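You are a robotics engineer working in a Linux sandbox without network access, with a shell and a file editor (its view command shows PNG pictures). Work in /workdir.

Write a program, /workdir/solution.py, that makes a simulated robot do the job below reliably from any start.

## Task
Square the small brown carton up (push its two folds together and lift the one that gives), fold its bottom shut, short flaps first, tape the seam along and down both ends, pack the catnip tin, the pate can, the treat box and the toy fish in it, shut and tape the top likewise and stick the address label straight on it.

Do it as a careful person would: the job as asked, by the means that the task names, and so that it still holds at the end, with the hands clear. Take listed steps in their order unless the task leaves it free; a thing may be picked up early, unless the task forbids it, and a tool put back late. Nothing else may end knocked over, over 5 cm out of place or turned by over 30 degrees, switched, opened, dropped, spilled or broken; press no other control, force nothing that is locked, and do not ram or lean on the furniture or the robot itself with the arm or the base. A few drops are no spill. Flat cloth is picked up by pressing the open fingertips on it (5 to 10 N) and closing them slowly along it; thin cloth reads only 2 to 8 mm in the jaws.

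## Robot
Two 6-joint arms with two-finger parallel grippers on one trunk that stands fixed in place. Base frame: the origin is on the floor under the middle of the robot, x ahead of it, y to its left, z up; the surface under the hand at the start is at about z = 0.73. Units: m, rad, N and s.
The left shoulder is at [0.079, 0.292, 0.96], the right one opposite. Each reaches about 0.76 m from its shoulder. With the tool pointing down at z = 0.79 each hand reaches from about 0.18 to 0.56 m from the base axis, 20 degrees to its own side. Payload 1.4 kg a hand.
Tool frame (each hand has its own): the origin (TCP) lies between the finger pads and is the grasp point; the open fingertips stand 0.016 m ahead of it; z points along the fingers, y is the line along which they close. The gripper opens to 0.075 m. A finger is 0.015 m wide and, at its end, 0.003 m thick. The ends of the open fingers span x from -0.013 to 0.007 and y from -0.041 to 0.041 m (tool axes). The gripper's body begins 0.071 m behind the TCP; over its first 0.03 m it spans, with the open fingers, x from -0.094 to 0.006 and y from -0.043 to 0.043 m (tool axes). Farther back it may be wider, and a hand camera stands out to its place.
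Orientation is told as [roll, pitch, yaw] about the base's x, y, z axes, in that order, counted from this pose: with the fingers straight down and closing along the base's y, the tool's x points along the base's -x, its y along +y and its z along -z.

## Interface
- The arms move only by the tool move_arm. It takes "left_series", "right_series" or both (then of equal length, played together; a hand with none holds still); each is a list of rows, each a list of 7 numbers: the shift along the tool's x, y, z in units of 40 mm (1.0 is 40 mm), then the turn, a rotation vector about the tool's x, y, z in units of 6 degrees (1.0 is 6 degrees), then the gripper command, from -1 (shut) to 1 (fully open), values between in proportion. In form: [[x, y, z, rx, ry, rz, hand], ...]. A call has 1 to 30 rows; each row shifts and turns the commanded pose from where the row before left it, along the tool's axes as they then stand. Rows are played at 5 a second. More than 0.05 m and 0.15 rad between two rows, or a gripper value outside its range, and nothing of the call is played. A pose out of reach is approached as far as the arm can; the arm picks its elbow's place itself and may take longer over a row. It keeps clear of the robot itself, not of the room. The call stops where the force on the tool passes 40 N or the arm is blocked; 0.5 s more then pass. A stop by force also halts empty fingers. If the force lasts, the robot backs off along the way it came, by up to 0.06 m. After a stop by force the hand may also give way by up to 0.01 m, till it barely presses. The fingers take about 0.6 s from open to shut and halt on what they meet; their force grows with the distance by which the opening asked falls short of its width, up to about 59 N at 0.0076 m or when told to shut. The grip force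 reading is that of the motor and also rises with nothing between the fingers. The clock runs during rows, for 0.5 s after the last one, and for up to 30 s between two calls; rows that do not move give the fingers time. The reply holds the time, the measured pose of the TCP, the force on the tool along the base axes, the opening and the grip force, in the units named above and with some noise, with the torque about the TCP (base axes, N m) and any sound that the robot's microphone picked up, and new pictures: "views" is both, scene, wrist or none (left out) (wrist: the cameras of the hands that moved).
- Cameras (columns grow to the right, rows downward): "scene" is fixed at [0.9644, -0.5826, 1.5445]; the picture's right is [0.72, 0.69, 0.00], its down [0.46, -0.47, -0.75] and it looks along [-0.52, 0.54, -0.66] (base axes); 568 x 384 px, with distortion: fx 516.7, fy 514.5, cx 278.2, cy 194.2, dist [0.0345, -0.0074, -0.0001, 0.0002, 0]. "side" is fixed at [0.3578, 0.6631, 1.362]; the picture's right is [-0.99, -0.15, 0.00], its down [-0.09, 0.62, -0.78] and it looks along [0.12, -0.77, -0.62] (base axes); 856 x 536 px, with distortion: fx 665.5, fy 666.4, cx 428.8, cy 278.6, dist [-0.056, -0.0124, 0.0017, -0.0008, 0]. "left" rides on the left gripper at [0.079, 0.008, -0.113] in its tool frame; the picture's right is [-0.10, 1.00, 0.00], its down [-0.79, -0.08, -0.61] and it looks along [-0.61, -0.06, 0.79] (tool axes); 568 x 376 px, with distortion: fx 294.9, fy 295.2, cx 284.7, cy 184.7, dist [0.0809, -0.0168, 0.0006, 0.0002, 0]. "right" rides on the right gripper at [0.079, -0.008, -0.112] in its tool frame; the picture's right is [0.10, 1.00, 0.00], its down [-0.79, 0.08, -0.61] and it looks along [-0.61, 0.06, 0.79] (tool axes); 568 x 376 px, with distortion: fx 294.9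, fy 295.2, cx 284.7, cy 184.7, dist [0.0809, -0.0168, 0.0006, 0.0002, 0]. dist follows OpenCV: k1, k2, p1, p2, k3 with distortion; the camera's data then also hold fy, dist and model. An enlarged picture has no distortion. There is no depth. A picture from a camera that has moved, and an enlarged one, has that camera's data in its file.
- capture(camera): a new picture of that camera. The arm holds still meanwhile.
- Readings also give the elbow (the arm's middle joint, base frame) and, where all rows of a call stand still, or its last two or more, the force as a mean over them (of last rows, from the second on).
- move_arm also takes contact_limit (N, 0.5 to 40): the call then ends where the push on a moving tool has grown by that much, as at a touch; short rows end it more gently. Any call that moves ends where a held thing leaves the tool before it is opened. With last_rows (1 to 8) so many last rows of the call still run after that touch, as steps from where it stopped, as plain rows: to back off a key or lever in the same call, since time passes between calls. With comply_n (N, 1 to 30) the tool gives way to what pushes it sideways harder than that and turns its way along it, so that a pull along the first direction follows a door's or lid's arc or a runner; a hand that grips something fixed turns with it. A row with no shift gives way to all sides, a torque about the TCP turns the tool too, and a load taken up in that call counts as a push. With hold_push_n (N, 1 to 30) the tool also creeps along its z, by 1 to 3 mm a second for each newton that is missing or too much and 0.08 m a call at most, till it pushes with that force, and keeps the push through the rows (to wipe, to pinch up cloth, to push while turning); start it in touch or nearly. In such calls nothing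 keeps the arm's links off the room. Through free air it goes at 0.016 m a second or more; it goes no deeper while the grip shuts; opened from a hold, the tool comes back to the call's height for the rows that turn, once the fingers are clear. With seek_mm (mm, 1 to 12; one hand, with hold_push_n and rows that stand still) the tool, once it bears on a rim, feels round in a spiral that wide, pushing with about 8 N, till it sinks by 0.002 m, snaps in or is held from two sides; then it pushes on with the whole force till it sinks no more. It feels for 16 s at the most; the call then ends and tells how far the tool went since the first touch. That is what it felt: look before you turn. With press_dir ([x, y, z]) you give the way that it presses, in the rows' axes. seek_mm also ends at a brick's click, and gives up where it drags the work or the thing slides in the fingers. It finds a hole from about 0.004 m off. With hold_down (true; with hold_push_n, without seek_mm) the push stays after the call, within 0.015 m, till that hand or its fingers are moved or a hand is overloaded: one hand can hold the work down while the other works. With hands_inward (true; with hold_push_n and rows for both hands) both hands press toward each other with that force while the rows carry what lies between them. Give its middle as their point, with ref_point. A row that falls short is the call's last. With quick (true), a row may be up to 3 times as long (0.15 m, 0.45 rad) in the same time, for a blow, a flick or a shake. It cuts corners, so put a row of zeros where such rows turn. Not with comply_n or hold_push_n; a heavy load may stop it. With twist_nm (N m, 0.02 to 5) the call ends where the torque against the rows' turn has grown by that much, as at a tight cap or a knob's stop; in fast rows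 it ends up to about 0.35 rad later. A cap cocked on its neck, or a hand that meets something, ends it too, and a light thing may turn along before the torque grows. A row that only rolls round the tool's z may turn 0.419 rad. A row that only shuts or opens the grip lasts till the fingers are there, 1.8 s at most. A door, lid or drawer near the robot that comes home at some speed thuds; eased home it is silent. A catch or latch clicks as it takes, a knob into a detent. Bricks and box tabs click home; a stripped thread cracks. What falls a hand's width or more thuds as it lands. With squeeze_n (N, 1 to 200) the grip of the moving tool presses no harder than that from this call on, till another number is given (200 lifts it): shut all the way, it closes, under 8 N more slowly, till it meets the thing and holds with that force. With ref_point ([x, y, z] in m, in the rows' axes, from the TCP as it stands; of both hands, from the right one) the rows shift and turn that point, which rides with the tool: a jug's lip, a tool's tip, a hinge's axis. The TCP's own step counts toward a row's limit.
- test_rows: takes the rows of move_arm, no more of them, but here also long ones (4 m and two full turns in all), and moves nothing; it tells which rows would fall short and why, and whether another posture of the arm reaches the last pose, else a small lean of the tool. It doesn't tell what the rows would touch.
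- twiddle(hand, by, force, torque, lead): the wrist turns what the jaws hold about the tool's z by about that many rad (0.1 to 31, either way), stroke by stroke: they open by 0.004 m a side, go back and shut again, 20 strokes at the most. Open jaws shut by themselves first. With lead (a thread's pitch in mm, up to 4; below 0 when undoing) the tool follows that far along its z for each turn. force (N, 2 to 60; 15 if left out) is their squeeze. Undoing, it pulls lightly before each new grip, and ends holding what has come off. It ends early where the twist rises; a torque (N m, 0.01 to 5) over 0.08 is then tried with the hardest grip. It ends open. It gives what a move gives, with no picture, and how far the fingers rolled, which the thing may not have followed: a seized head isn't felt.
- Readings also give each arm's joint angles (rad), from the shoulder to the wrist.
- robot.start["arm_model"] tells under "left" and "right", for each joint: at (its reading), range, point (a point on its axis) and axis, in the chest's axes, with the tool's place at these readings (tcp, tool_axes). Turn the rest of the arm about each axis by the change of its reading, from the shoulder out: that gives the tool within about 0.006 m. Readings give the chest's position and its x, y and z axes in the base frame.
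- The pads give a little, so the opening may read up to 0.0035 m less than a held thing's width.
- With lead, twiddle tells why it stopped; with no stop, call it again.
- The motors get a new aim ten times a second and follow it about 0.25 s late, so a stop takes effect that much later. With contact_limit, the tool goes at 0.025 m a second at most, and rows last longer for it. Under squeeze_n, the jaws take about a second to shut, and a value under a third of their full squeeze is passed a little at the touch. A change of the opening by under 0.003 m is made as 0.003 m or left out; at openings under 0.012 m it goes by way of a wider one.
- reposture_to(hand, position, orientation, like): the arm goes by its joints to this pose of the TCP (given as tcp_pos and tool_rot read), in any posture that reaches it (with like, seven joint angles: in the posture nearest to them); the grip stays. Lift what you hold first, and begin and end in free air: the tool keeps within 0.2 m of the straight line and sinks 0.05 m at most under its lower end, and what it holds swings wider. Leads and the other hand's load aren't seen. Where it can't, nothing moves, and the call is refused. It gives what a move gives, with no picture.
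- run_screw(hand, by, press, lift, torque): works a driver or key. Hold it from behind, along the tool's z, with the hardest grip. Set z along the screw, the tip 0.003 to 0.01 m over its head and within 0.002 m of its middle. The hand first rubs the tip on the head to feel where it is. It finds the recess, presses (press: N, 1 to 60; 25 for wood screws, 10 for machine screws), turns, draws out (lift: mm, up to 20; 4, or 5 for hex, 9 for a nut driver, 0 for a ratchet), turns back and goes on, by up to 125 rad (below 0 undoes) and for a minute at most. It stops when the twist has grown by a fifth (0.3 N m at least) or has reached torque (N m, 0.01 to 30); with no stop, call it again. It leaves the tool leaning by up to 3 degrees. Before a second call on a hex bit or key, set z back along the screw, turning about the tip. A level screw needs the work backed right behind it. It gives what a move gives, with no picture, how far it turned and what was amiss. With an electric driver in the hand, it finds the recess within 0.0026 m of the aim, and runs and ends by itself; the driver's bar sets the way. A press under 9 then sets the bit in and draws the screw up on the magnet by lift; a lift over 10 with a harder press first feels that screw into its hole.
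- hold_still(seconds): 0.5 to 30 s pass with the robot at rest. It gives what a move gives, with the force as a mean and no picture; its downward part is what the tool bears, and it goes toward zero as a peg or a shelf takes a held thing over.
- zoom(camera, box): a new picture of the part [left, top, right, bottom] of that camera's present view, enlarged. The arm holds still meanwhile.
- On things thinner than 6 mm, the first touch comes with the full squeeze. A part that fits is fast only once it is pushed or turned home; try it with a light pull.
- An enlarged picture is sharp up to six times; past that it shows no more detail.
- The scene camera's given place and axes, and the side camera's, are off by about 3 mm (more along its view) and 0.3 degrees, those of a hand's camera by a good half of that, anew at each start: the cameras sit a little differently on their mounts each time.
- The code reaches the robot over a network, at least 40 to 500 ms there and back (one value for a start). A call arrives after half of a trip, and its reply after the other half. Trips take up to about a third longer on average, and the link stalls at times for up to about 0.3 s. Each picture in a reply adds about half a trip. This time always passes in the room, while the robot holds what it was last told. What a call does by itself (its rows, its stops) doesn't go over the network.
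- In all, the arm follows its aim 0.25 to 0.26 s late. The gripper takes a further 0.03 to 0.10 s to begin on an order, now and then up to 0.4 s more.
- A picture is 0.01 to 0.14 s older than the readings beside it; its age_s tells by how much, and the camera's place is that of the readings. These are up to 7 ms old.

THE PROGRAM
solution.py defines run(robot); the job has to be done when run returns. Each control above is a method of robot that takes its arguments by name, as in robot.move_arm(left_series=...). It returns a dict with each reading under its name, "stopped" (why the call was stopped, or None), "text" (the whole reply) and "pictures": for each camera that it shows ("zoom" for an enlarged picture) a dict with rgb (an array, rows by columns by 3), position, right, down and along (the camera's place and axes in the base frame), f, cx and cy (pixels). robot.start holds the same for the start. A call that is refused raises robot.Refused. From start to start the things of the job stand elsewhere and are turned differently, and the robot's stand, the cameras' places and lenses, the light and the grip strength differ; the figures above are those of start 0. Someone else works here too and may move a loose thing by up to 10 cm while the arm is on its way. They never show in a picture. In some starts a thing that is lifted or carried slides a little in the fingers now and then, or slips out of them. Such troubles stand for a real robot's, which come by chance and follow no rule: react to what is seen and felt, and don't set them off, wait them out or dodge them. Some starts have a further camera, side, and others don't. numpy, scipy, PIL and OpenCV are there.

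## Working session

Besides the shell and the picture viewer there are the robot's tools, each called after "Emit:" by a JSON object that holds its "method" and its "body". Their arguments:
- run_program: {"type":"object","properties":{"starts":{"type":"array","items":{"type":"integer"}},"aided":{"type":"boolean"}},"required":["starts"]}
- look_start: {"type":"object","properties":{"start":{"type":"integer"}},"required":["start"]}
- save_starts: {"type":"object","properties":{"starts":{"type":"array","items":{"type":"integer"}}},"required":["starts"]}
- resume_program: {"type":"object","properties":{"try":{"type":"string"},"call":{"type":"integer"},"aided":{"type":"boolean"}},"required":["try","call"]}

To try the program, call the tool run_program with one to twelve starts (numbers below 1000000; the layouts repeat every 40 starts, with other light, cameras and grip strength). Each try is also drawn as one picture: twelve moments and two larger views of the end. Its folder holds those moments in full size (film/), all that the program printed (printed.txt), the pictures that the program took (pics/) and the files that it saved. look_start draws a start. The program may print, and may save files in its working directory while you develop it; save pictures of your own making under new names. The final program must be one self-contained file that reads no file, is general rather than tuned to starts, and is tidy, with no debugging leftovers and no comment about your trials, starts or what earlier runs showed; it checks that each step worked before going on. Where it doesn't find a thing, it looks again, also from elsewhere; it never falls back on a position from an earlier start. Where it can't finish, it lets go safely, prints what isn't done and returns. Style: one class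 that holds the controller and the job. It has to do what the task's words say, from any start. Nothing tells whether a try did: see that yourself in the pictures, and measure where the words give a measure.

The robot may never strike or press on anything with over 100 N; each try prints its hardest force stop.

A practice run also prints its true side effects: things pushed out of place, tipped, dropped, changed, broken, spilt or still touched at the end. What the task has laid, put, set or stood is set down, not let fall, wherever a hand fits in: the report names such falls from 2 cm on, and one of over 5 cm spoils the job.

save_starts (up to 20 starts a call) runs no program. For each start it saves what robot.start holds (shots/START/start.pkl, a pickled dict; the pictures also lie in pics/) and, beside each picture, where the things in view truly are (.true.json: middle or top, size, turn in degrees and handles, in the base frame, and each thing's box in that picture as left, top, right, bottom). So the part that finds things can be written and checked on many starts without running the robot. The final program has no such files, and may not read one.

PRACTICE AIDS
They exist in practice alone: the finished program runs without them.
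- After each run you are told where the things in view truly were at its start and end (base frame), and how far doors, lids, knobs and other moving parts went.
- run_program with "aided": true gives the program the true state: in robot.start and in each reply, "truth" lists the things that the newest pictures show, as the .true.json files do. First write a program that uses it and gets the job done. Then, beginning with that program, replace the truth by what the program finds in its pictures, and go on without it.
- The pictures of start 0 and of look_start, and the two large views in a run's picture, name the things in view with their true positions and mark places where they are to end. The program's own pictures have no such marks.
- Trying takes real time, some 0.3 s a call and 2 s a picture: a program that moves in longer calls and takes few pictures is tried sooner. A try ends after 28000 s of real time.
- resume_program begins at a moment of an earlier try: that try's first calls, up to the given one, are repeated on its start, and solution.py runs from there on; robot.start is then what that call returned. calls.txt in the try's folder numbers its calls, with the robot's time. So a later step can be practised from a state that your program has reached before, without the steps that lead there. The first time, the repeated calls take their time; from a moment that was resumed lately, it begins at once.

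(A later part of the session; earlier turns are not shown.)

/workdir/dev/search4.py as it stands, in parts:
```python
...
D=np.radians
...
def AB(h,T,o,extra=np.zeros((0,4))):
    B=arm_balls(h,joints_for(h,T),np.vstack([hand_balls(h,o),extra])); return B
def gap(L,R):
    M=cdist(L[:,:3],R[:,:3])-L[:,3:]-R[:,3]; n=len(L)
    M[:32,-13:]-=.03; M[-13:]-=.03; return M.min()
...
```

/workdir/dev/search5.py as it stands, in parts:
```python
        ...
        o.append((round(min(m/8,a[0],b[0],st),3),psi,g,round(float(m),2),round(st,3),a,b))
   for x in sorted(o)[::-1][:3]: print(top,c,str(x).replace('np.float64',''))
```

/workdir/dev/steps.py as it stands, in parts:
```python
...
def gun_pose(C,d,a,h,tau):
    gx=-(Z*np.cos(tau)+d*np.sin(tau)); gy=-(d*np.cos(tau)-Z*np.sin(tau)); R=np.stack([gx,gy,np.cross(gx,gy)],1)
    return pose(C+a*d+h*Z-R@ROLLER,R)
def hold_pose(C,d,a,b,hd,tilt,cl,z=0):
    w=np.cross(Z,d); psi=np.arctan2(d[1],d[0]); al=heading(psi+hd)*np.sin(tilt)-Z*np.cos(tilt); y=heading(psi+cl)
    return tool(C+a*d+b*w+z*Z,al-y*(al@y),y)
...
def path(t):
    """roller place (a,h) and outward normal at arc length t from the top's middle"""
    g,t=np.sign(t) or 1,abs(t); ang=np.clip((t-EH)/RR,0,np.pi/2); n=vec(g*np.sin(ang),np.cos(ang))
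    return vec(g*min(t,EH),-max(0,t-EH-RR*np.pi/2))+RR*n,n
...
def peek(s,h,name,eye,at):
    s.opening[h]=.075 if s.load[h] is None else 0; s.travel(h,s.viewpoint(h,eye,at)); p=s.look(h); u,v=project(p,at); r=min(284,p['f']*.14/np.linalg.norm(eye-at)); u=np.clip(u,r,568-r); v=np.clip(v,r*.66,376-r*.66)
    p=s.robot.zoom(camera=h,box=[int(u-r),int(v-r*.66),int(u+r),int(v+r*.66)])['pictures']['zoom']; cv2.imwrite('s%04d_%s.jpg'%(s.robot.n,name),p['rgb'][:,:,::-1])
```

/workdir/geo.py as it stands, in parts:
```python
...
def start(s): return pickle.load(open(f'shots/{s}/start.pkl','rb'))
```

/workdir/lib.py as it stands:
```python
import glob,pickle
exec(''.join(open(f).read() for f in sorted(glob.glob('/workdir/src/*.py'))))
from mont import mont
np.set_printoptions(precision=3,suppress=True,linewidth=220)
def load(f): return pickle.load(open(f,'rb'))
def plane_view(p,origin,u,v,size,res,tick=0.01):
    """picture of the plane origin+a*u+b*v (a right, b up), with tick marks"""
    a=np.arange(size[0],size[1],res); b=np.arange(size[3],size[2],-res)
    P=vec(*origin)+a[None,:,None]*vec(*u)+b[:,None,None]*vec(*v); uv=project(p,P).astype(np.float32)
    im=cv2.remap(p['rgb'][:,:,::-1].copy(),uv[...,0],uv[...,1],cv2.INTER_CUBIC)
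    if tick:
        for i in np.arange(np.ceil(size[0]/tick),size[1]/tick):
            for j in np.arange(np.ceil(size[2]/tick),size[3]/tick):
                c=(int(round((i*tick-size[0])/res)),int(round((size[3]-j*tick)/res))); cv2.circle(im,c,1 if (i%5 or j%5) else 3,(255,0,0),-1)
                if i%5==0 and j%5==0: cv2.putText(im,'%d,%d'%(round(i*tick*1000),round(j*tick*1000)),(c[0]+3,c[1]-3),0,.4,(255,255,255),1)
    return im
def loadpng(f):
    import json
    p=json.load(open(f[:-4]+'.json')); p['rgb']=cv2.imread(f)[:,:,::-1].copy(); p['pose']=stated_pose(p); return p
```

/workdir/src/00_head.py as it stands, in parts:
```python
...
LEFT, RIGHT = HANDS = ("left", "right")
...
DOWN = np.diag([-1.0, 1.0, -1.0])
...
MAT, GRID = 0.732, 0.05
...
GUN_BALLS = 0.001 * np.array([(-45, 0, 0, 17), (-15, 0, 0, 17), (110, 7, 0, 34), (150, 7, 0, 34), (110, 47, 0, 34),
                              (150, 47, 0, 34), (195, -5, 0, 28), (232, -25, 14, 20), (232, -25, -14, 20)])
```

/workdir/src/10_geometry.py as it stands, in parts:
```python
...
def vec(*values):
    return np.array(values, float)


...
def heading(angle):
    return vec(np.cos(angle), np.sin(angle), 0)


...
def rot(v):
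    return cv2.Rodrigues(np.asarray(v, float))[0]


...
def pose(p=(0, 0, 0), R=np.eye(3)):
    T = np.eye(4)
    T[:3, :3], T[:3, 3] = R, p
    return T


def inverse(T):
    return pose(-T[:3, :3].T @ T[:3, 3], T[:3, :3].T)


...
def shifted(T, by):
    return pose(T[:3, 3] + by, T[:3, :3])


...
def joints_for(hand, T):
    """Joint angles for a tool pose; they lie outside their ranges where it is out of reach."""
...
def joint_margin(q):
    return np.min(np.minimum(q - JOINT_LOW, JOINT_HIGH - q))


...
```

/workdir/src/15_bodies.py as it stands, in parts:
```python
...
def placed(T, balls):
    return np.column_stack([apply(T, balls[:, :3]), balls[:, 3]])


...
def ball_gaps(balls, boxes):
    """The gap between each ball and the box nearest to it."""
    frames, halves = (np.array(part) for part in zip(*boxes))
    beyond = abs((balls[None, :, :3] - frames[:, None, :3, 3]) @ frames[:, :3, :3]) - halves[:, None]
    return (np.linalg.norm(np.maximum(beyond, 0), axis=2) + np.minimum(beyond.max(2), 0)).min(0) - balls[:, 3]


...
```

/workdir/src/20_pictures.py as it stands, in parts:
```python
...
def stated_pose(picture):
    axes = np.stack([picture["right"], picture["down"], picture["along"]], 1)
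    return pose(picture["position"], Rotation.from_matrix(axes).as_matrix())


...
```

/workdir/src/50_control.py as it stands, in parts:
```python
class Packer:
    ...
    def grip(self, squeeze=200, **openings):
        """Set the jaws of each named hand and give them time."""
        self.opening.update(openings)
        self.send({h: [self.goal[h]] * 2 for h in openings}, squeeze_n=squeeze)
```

View /workdir/pics/m.png

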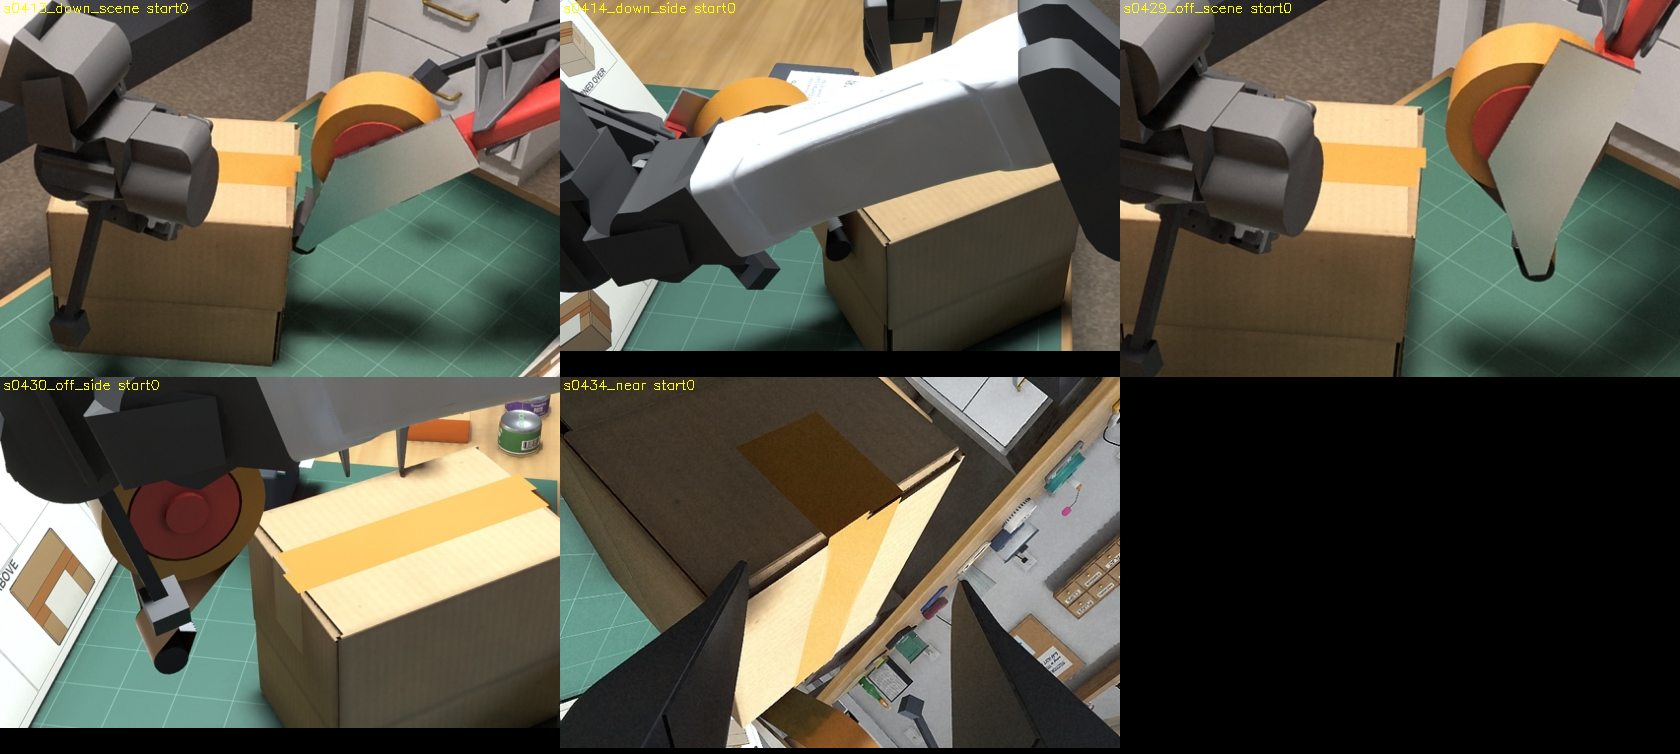

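```bash
cd /workdir && cat > dev/search6.py <<'E'
import sys; sys.path.insert(0,'/workdir')
from dev.search4 import *
P1=[(-E-.008,-.05,6),(-E,.012,6),(-.06,.012,6)]
P2=[(-.06,.012,6),(0,.012,6),(.06,.012,25),(E,.012,48),(E,-.06,48),(E+.03,-.06,25)]
def best_hold(C,d,LA,both):
    best=(-9,); box=[(pose(C-.09*Z,rot(np.arctan2(d[1],d[0])*Z)),vec(.1085,.0785,.09))]
    for a in ((.0,.03,.055) if both else (-.04,0,.04)):
        for hd in ((20,40,55,) if both else (60,90,120)):
          for cl in (90,-90):
            for t in (20,35,45,55):
                T=hold_pose(C,d,a,0 if both else -.06,D(hd),D(t),D(hd+cl))
                m=min(joint_margin(joints_for(RIGHT,shifted(T,z*Z))) for z in (0,.03))
                if m/8<best[0]: continue
                B=AB(RIGHT,T,.075 if both else .03); g=min(min(gap(a_,B) for a_ in LA),ball_gaps(B[12:],box).min()+.01)
                best=max(best,(round(float(min(m/8,g)),3),a,hd,cl,t))
    return best
for top in (.911,.837):
  for x in (.33,.38,.43,.48,.52):
   o=[]
   for y in (-.06,0,.06,.12,.18):
    for psi in (0,10,20,30,40,50):
     for g in (0,15):
        G=pose((.055,0,-.009),rot(-D(g)*Y)@DOWN@rot(np.pi*Z)); C=vec(x,y,top); d=heading(D(psi)); TP=[gun_pose(C,d,a,h,D(t))@G for a,h,t in P1+P2]
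        m=min(joint_margin(joints_for(LEFT,T)) for T in TP)
        if m<.05: continue
        LA=[AB(LEFT,T,.022,placed(inverse(G),GUN_BALLS)) for T in TP]
        a=best_hold(C,d,LA[:3],True); b=best_hold(C,d,LA[3:],False)
        o.append((round(min(m/8,a[0],b[0]),3),y,psi,g,round(float(m),2),a,b))
   for r in sorted(o)[::-1][:4]: print(top,x,str(r).replace('np.float64',''))
E
time python3 dev/search6.py
```

```text
0.911 0.33 (0.019, 0, 0, 0, 0.22, (0.019, 0.055, 55, 90, 45), (0.028, 0.04, 90, 90, 55))
0.911 0.33 (0.017, 0.18, 30, 0, 0.14, (0.017, 0.055, 55, 90, 55), (0.03, -0.04, 90, -90, 55))
0.911 0.33 (0.017, 0.12, 30, 15, 0.18, (0.017, 0.055, 55, 90, 55), (0.03, -0.04, 90, -90, 55))
0.911 0.33 (0.017, 0.12, 30, 0, 0.2, (0.017, 0.055, 55, 90, 55), (0.03, -0.04, 90, -90, 55))
0.911 0.38 (0.017, 0.18, 30, 0, 0.18, (0.017, 0.055, 55, 90, 55), (0.03, -0.04, 90, -90, 55))
0.911 0.38 (0.017, 0.12, 20, 0, 0.19, (0.017, 0.055, 55, 90, 55), (0.03, -0.04, 90, -90, 55))
0.911 0.38 (0.017, 0.06, 20, 0, 0.31, (0.017, 0.055, 55, 90, 55), (0.03, -0.04, 90, -90, 55))
0.911 0.38 (0.017, 0.06, 10, 0, 0.2, (0.017, 0.055, 55, 90, 55), (0.028, 0.04, 90, 90, 55))
0.911 0.43 (0.017, 0.12, 20, 0, 0.2, (0.017, 0.055, 55, 90, 55), (0.03, -0.04, 90, -90, 55))
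0.911 0.43 (0.017, 0.06, 20, 0, 0.31, (0.017, 0.055, 55, 90, 55), (0.03, -0.04, 90, -90, 55))
0.911 0.43 ((0.013), 0.18, 20, 0, 0.1, (0.017, 0.055, 55, 90, 55), (0.028, -0.04, 90, 90, 55))
0.911 0.43 (0.013, 0.12, 30, 0, 0.31, (0.013, 0.055, 55, 90, 55), (0.021, 0.04, 60, 90, 55))
0.911 0.48 (0.005, 0.06, 30, 0, 0.38, (0.005, 0.055, 55, 90, 55), (0.021, 0.04, 60, 90, 55))
0.911 0.48 (0.0, -0.06, 30, 0, 0.27, (0.0, 0.055, 55, -90, 45), (0.031, 0.04, 60, -90, 55))
0.911 0.48 (-0.003, 0.06, 40, 15, 0.07, (-0.003, 0.055, 55, -90, 45), (0.022, 0, 60, -90, 55))
0.911 0.48 (-0.003, 0.06, 40, 0, 0.56, (-0.003, 0.055, 55, -90, 45), (0.022, 0, 60, -90, 55))
0.911 0.52 (-0.005, 0, 40, 0, 0.5, (-0.005, 0.03, 55, -90, 45), (0.012, -0.04, 60, -90, 55))
0.911 0.52 (-0.013, -0.06, 40, 0, 0.45, (-0.013, 0.03, 55, -90, 45), (-0.012, -0.04, 60, -90, 35))
0.911 0.52 (-0.016, 0.06, 40, 0, 0.48, (-0.016, 0.03, 55, -90, 55), (0.022, -0.04, 60, -90, 55))
0.911 0.52 (-0.021, 0.12, 40, 0, 0.36, (-0.021, 0.0, 55, -90, 55), (0.022, -0.04, 60, -90, 55))
0.837 0.33 (0.019, -0.06, 0, 0, 0.29, (0.019, 0.055, 55, 90, 20), (0.03, -0.04, 90, -90, 55))
0.837 0.33 (0.017, 0.12, 30, 15, 0.18, (0.017, 0.055, 55, 90, 55), (0.03, -0.04, 90, -90, 55))
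0.837 0.33 (0.017, 0.12, 20, 15, 0.14, (0.017, 0.055, 55, 90, 55), (0.028, 0.04, 90, 90, 55))
0.837 0.33 (0.017, 0.06, 20, 15, 0.2, (0.017, 0.055, 55, 90, 55), (0.03, -0.04, 90, -90, 55))
0.837 0.38 (0.017, 0.06, 20, 15, 0.2, (0.017, 0.055, 55, 90, 55), (0.03, -0.04, 90, -90, 55))
0.837 0.38 (0.017, 0, 10, 0, 0.25, (0.017, 0.055, 55, 90, 55), (0.03, -0.04, 90, -90, 55))
0.837 0.38 (0.017, -0.06, 10, 0, 0.34, (0.017, 0.055, 55, 90, 55), (0.03, -0.04, 90, -90, 55))
0.837 0.38 (0.016, 0.12, 30, 15, 0.19, (0.016, 0.055, 55, 90, 55), (0.03, -0.04, 90, -90, 55))
0.837 0.43 (0.017, 0.12, 20, 0, 0.15, (0.017, 0.055, 55, 90, 55), (0.03, -0.04, 90, -90, 55))
0.837 0.43 (0.017, 0.06, 20, 0, 0.26, (0.017, 0.055, 55, 90, 55), (0.03, -0.04, 90, -90, 55))
0.837 0.43 (0.013, 0.12, 30, 0, 0.16, (0.013, 0.055, 55, 90, 55), (0.03, -0.04, 90, -90, 55))
0.837 0.43 ((0.012), 0.18, 20, 0, 0.09, (0.017, 0.055, 55, 90, 55), (0.028, 0, 90, 90, 55))
0.837 0.48 (0.01, 0.12, 30, 0, 0.32, (0.01, 0.055, 55, 90, 55), (0.021, 0.04, 60, 90, 55))
0.837 0.48 (0.005, 0.06, 30, 0, 0.34, (0.005, 0.055, 55, 90, 55), (0.021, 0.04, 60, 90, 55))
0.837 0.48 (0.001, 0, 30, 0, 0.39, (0.001, 0.055, 55, 90, 55), (0.022, 0, 60, -90, 55))
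0.837 0.48 (0.001, -0.06, 30, 0, 0.46, (0.001, 0.055, 55, -90, 45), (0.031, 0.04, 60, -90, 55))
0.837 0.52 (-0.005, 0.06, 40, 0, 0.4, (-0.005, 0.03, 55, -90, 45), (0.022, -0.04, 60, -90, 55))
0.837 0.52 (-0.005, 0, 40, 0, 0.46, (-0.005, 0.055, 55, -90, 45), (0.022, -0.04, 60, -90, 55))
0.837 0.52 (-0.016, -0.06, 40, 0, 0.55, (-0.016, 0.055, 55, -90, 55), (0.022, -0.04, 60, -90, 45))
0.837 0.52 (-0.02, 0.12, 40, 0, 0.35, (-0.02, 0.03, 55, -90, 55), (0.022, -0.04, 60, -90, 55))
real	0m10.723s
user	0m10.732s
sys	0m0.061s
```

```bash
cd /workdir
cut -c1-200 runs/034_start0/notes.txt; cat dev/e17.py; cut -c1-200 runs/036_start0/notes.txt | tail -12;  cut -c1-200 runs/037_start0/notes.txt | tail -12
```

```text
[154 280s] stand_up -0.05 left -1 0.02
[158 286s] SNAP pinch0 [0.422, 0.046, 0.734] y-90.0 t0 bb=0 bt=0 bw=92 fb=0 lb=-0 lt=-0 lw=88 rb=0 rt=0 rw=88
[161 289s] SNAP pinch [0.417, 0.052, 0.747] y-90.0 t9 bb=-25 bt=0 bw=98 fb=0 lb=-0 lt=0 lw=82 rb=0 rw=82
[164 292s] SNAP mid [0.304, 0.054, 0.84] y-89.0 t57 bb=-10 bt=0 bw=98 fb=0 lb=-0 lt=0 lw=82 rb=0 rw=82
[166 294s] SNAP mid [0.307, 0.054, 0.847] y-89.0 t69 bb=-6 bt=0 bw=103 fb=0 lb=-0 lt=0 lw=77 rb=0 rw=77
[168 297s] SNAP up [0.347, 0.055, 0.858] y-88.0 t87 bb=9 bt=0 bw=103 fb=0 lb=0 lt=0 lw=77 rb=0 rw=77
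[168 297s] up left tip [0.477 0.045 0.966] err mm [ 5.3 -1.4 17.7] deg [-1.5 -1.8  0.8] F [-2.5, 1.0, 5.4] open 0.0031
[172 304s] SNAP stood [0.336, 0.054, 0.858] y-87.0 t90 bb=1 fb=0 lb=-0 lt=0 lw=77 rb=0 rw=77
[173 305s] MARK stood
def experiment(s):
    s.watch=('',); D=np.radians
    K,th=s.carton_truth()
    if MOCK: K=pose(s.w(.412,.042,.858),K[:3,:3]); th=1.57
    u=unit(K[:3,0]*[1,1,0]); u=u*np.sign(u[1]); c=K[:3,3]; o=.05; s.opening={h:o for h in HANDS}
    def at(h,a,gap=.002,r=.058,t=.45):
        n=SIGN[h]*u; a=np.radians(a); z=unit(-n*np.sin(t)-Z*np.cos(t)+.25*X)
        return tool(c+n*.107+.047*Z+r*(Z*np.cos(a)-n*np.sin(a))+gap*(n*np.cos(a)+Z*np.sin(a)),z,u)@pose((.002,-SIGN[h]*o/2,0))
    def tell(n): s.robot.capture(camera='scene'); s.robot.capture(camera='side'); s.tell(n); s.note([s.reply[h+'_contact_force'] for h in HANDS],[((s.here(h)-s.aim(h))[:3,3]*1000).round() for h in HANDS])
    s.swing(**{h:shifted(at(h,0,.02),.035*Z) for h in HANDS}); s.move(**{h:at(h,0,.012) for h in HANDS}); s.settle(*HANDS)
    for a in (15,30,45,60,75,90,105):
        s.move(.04,**{h:at(h,a) for h in HANDS}); tell('in %d'%a)
        if a in(30,60,105): s.snap('in',c+.05*Z,.5,('scene',))
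    s.mark('in')
    s.move(.06,**{h:[at(h,a) for a in np.linspace(90,-5,6)] for h in HANDS}); tell('out')
[194 317s] [[-1.5, 3.6, 6.7], [1.3, -5.0, 7.1]] [array([ 1., 12., 11.]), array([ 12., -12.,  13.])]
[195 317s] SNAP in [0.341, 0.047, 0.858] y-87.0 t90 bb=-5 bw=99 fb=-4 lb=41 lt=0 lw=81 rb=43 rt=0 rw=81
[198 318s] SNAP in 75 [0.342, 0.044, 0.858] y-89.0 t90 bb=-4 bw=95 fb=-3 lb=59 lt=0 lw=85 rb=61 rt=0 rw=85
[198 318s] [[-0.8, 3.7, 5.5], [0.8, -3.2, 5.6]] [array([ 5.,  6., 12.]), array([ 9., -8., 13.])]
[201 319s] SNAP in 90 [0.342, 0.042, 0.858] y-90.0 t90 bb=-2 bw=93 fb=-2 lb=78 lt=0 lw=87 rb=79 rt=0 rw=87
[201 319s] [[-0.5, 2.1, 5.4], [-1.3, -3.0, 5.1]] [array([ 7.,  3., 12.]), array([ 8., -4., 13.])]
[204 320s] SNAP in 105 [0.342, 0.042, 0.858] y-90.0 t90 bb=-2 bw=92 fb=-2 lb=96 lt=0 lw=88 rb=98 rt=0 rw=88
[204 320s] [[-0.3, 1.1, 4.8], [0.2, -2.1, 5.0]] [array([ 7.,  0., 11.]), array([ 7., -1., 11.])]
[205 320s] SNAP in [0.342, 0.042, 0.858] y-90.0 t90 bb=-2 bw=92 fb=-2 ft=0 lb=96 lt=0 lw=88 rb=98 rt=0 rw=88
[206 322s] MARK in
[209 325s] SNAP out [0.34, 0.042, 0.858] y-90.0 t90 bb=-2 bw=93 fb=-2 lb=51 lt=0 lw=87 rb=52 rt=0 rw=87
[209 325s] [[2.6, -0.9, 0.7], [3.2, 2.4, 0.5]] [array([ 2.,  1., -3.]), array([-0.,  1.,  3.])]
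[209 329s] in [103.5, 100.7, -1.9, 87.5] [[-1.3, 2.4, 5.2], [1.7, 0.9, 4.3]]
[211 331s] out 5 [60.5, 59.0, -1.9, 87.4] [[0.2, 0.0, -2.2], [-0.9, 0.8, -1.1]]
[214 349s] in [103.6, 100.1, -1.9, 87.5] [[-1.5, 2.2, 4.9], [-1.5, -1.4, 4.6]]
[216 351s] out 15 [61.7, 59.3, -1.8, 87.3] [[-0.4, -1.3, -2.3], [0.0, 0.5, -1.6]]
[219 384s] in [102.8, 100.6, -1.8, 87.4] [[-1.0, 1.0, 3.9], [0.6, -0.1, 3.8]]
[221 386s] out 30 [61.7, 59.7, -1.8, 87.4] [[0.6, -1.8, -1.6], [-0.4, 0.0, -2.1]]
[224 418s] in [103.9, 99.4, -1.8, 87.4] [[-0.4, 1.0, 3.7], [-0.5, -0.6, 2.9]]
[226 421s] out 30 [61.8, 59.7, -1.8, 87.4] [[0.5, 0.1, -1.9], [-0.2, 0.9, -1.6]]
[229 427s] in [123.5, 119.0, -1.8, 87.4] [[-1.0, -0.8, 4.3], [-0.6, 0.4, 3.3]]
[231 429s] out 3 [71.9, 69.0, -1.8, 87.4] [[-0.4, -0.5, -2.5], [0.1, 0.1, -0.8]]
[233 460s] later [71.9, 69.0, -1.8, 87.4] [[-0.4, -0.5, -2.5], [0.1, 0.1, -0.8]]
[236 465s] MARK short
```

```bash
cd /workdir && cat geo.py | head -60; cat mont.py; cat > /tmp/a.py <<'E'
import sys; sys.path.insert(0,'/workdir')
from lib import *
import geo
ims=[]
for n in range(40):
    p=dict(geo.start(n)['pictures']['scene']); p['pose']=stated_pose(p)
    im=plane_view(p,(0,0,MAT+.01),-Y,X,(-.65,.65,.1,.95),.0037,0)
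    for x in (.3,.5,.7):
        for y in (-.4,-.2,0,.2,.4): cv2.circle(im,(int((.65-y)/.0037),int((.95-x)/.0037)),2 if y else 3,(255,0,0),-1)
    cv2.putText(im,str(n),(3,18),0,.6,(0,255,255),2); ims.append(im)
cv2.imwrite('/workdir/pics/m.png',np.vstack([np.hstack(ims[i:i+5]) for i in range(0,40,5)]))
E
python3 /tmp/a.py
```

```text
import json,glob,pickle,numpy as np,cv2
def loadpic(png):
    d=json.load(open(png[:-4]+'.json')); d['rgb']=cv2.imread(png)[:,:,::-1].copy()
    for k in ('position','right','down','along'): d[k]=np.array(d[k])
    return d
def project(p,P):
    R=np.array([p['right'],p['down'],p['along']]); X=(np.asarray(P,float)-p['position'])@R.T
    z=np.maximum(X[...,2],1e-3); x=X[...,0]/z; y=X[...,1]/z
    k=p.get('dist'); r2=x*x+y*y
    if k is not None:
        r2c=np.minimum(r2,2.0); g=1+k[0]*r2c+k[1]*r2c**2
        x,y=x*g+2*k[2]*x*y+k[3]*(r2+2*x*x), y*g+k[2]*(r2+2*y*y)+2*k[3]*x*y
    return np.stack([p['f']*x+p['cx'],p.get('fy',p['f'])*y+p['cy']],-1)
def ortho(p,z=0.732,x=(0.15,0.95),y=(-0.5,0.65),res=0.002):
    xs=np.arange(x[1],x[0],-res); ys=np.arange(y[1],y[0],-res)
    X,Y=np.meshgrid(xs,ys,indexing='ij'); uv=project(p,np.stack([X,Y,X*0+z],-1)).astype(np.float32)
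    return cv2.remap(p['rgb'][:,:,::-1].copy(),uv[...,0],uv[...,1],cv2.INTER_LINEAR)
def truth(s):
    T={}
    for f in glob.glob(f'shots/{s}/pics/*.true.json'):
        for t in json.load(open(f))['things']: T[t['name']]=t
    return T
def start(s): return pickle.load(open(f'shots/{s}/start.pkl','rb'))
import sys,cv2,numpy as np
def mont(files,cols=3,w=568,out='pics/m.png',label=True):
    ims=[]
    for f in files:
        im=cv2.imread(f) if isinstance(f,str) else f
        h=int(im.shape[0]*w/im.shape[1]); im=cv2.resize(im,(w,h),interpolation=cv2.INTER_AREA if w<im.shape[1] else cv2.INTER_CUBIC)
        if label and isinstance(f,str): cv2.putText(im,f.split('/')[-1][:-4]+' '+f.split('/')[1].split('_')[-1],(3,12),0,0.45,(0,255,255),1)
        ims.append(im)
    H=max(i.shape[0] for i in ims)
    ims=[np.pad(i,((0,H-i.shape[0]),(0,0),(0,0))) for i in ims]
    while len(ims)%cols: ims.append(np.zeros_like(ims[0]))
    cv2.imwrite(out,np.vstack([np.hstack(ims[i:i+cols]) for i in range(0,len(ims),cols)]))
if __name__=='__main__':
    mont(sys.argv[3:],int(sys.argv[1]),int(sys.argv[2]))
```

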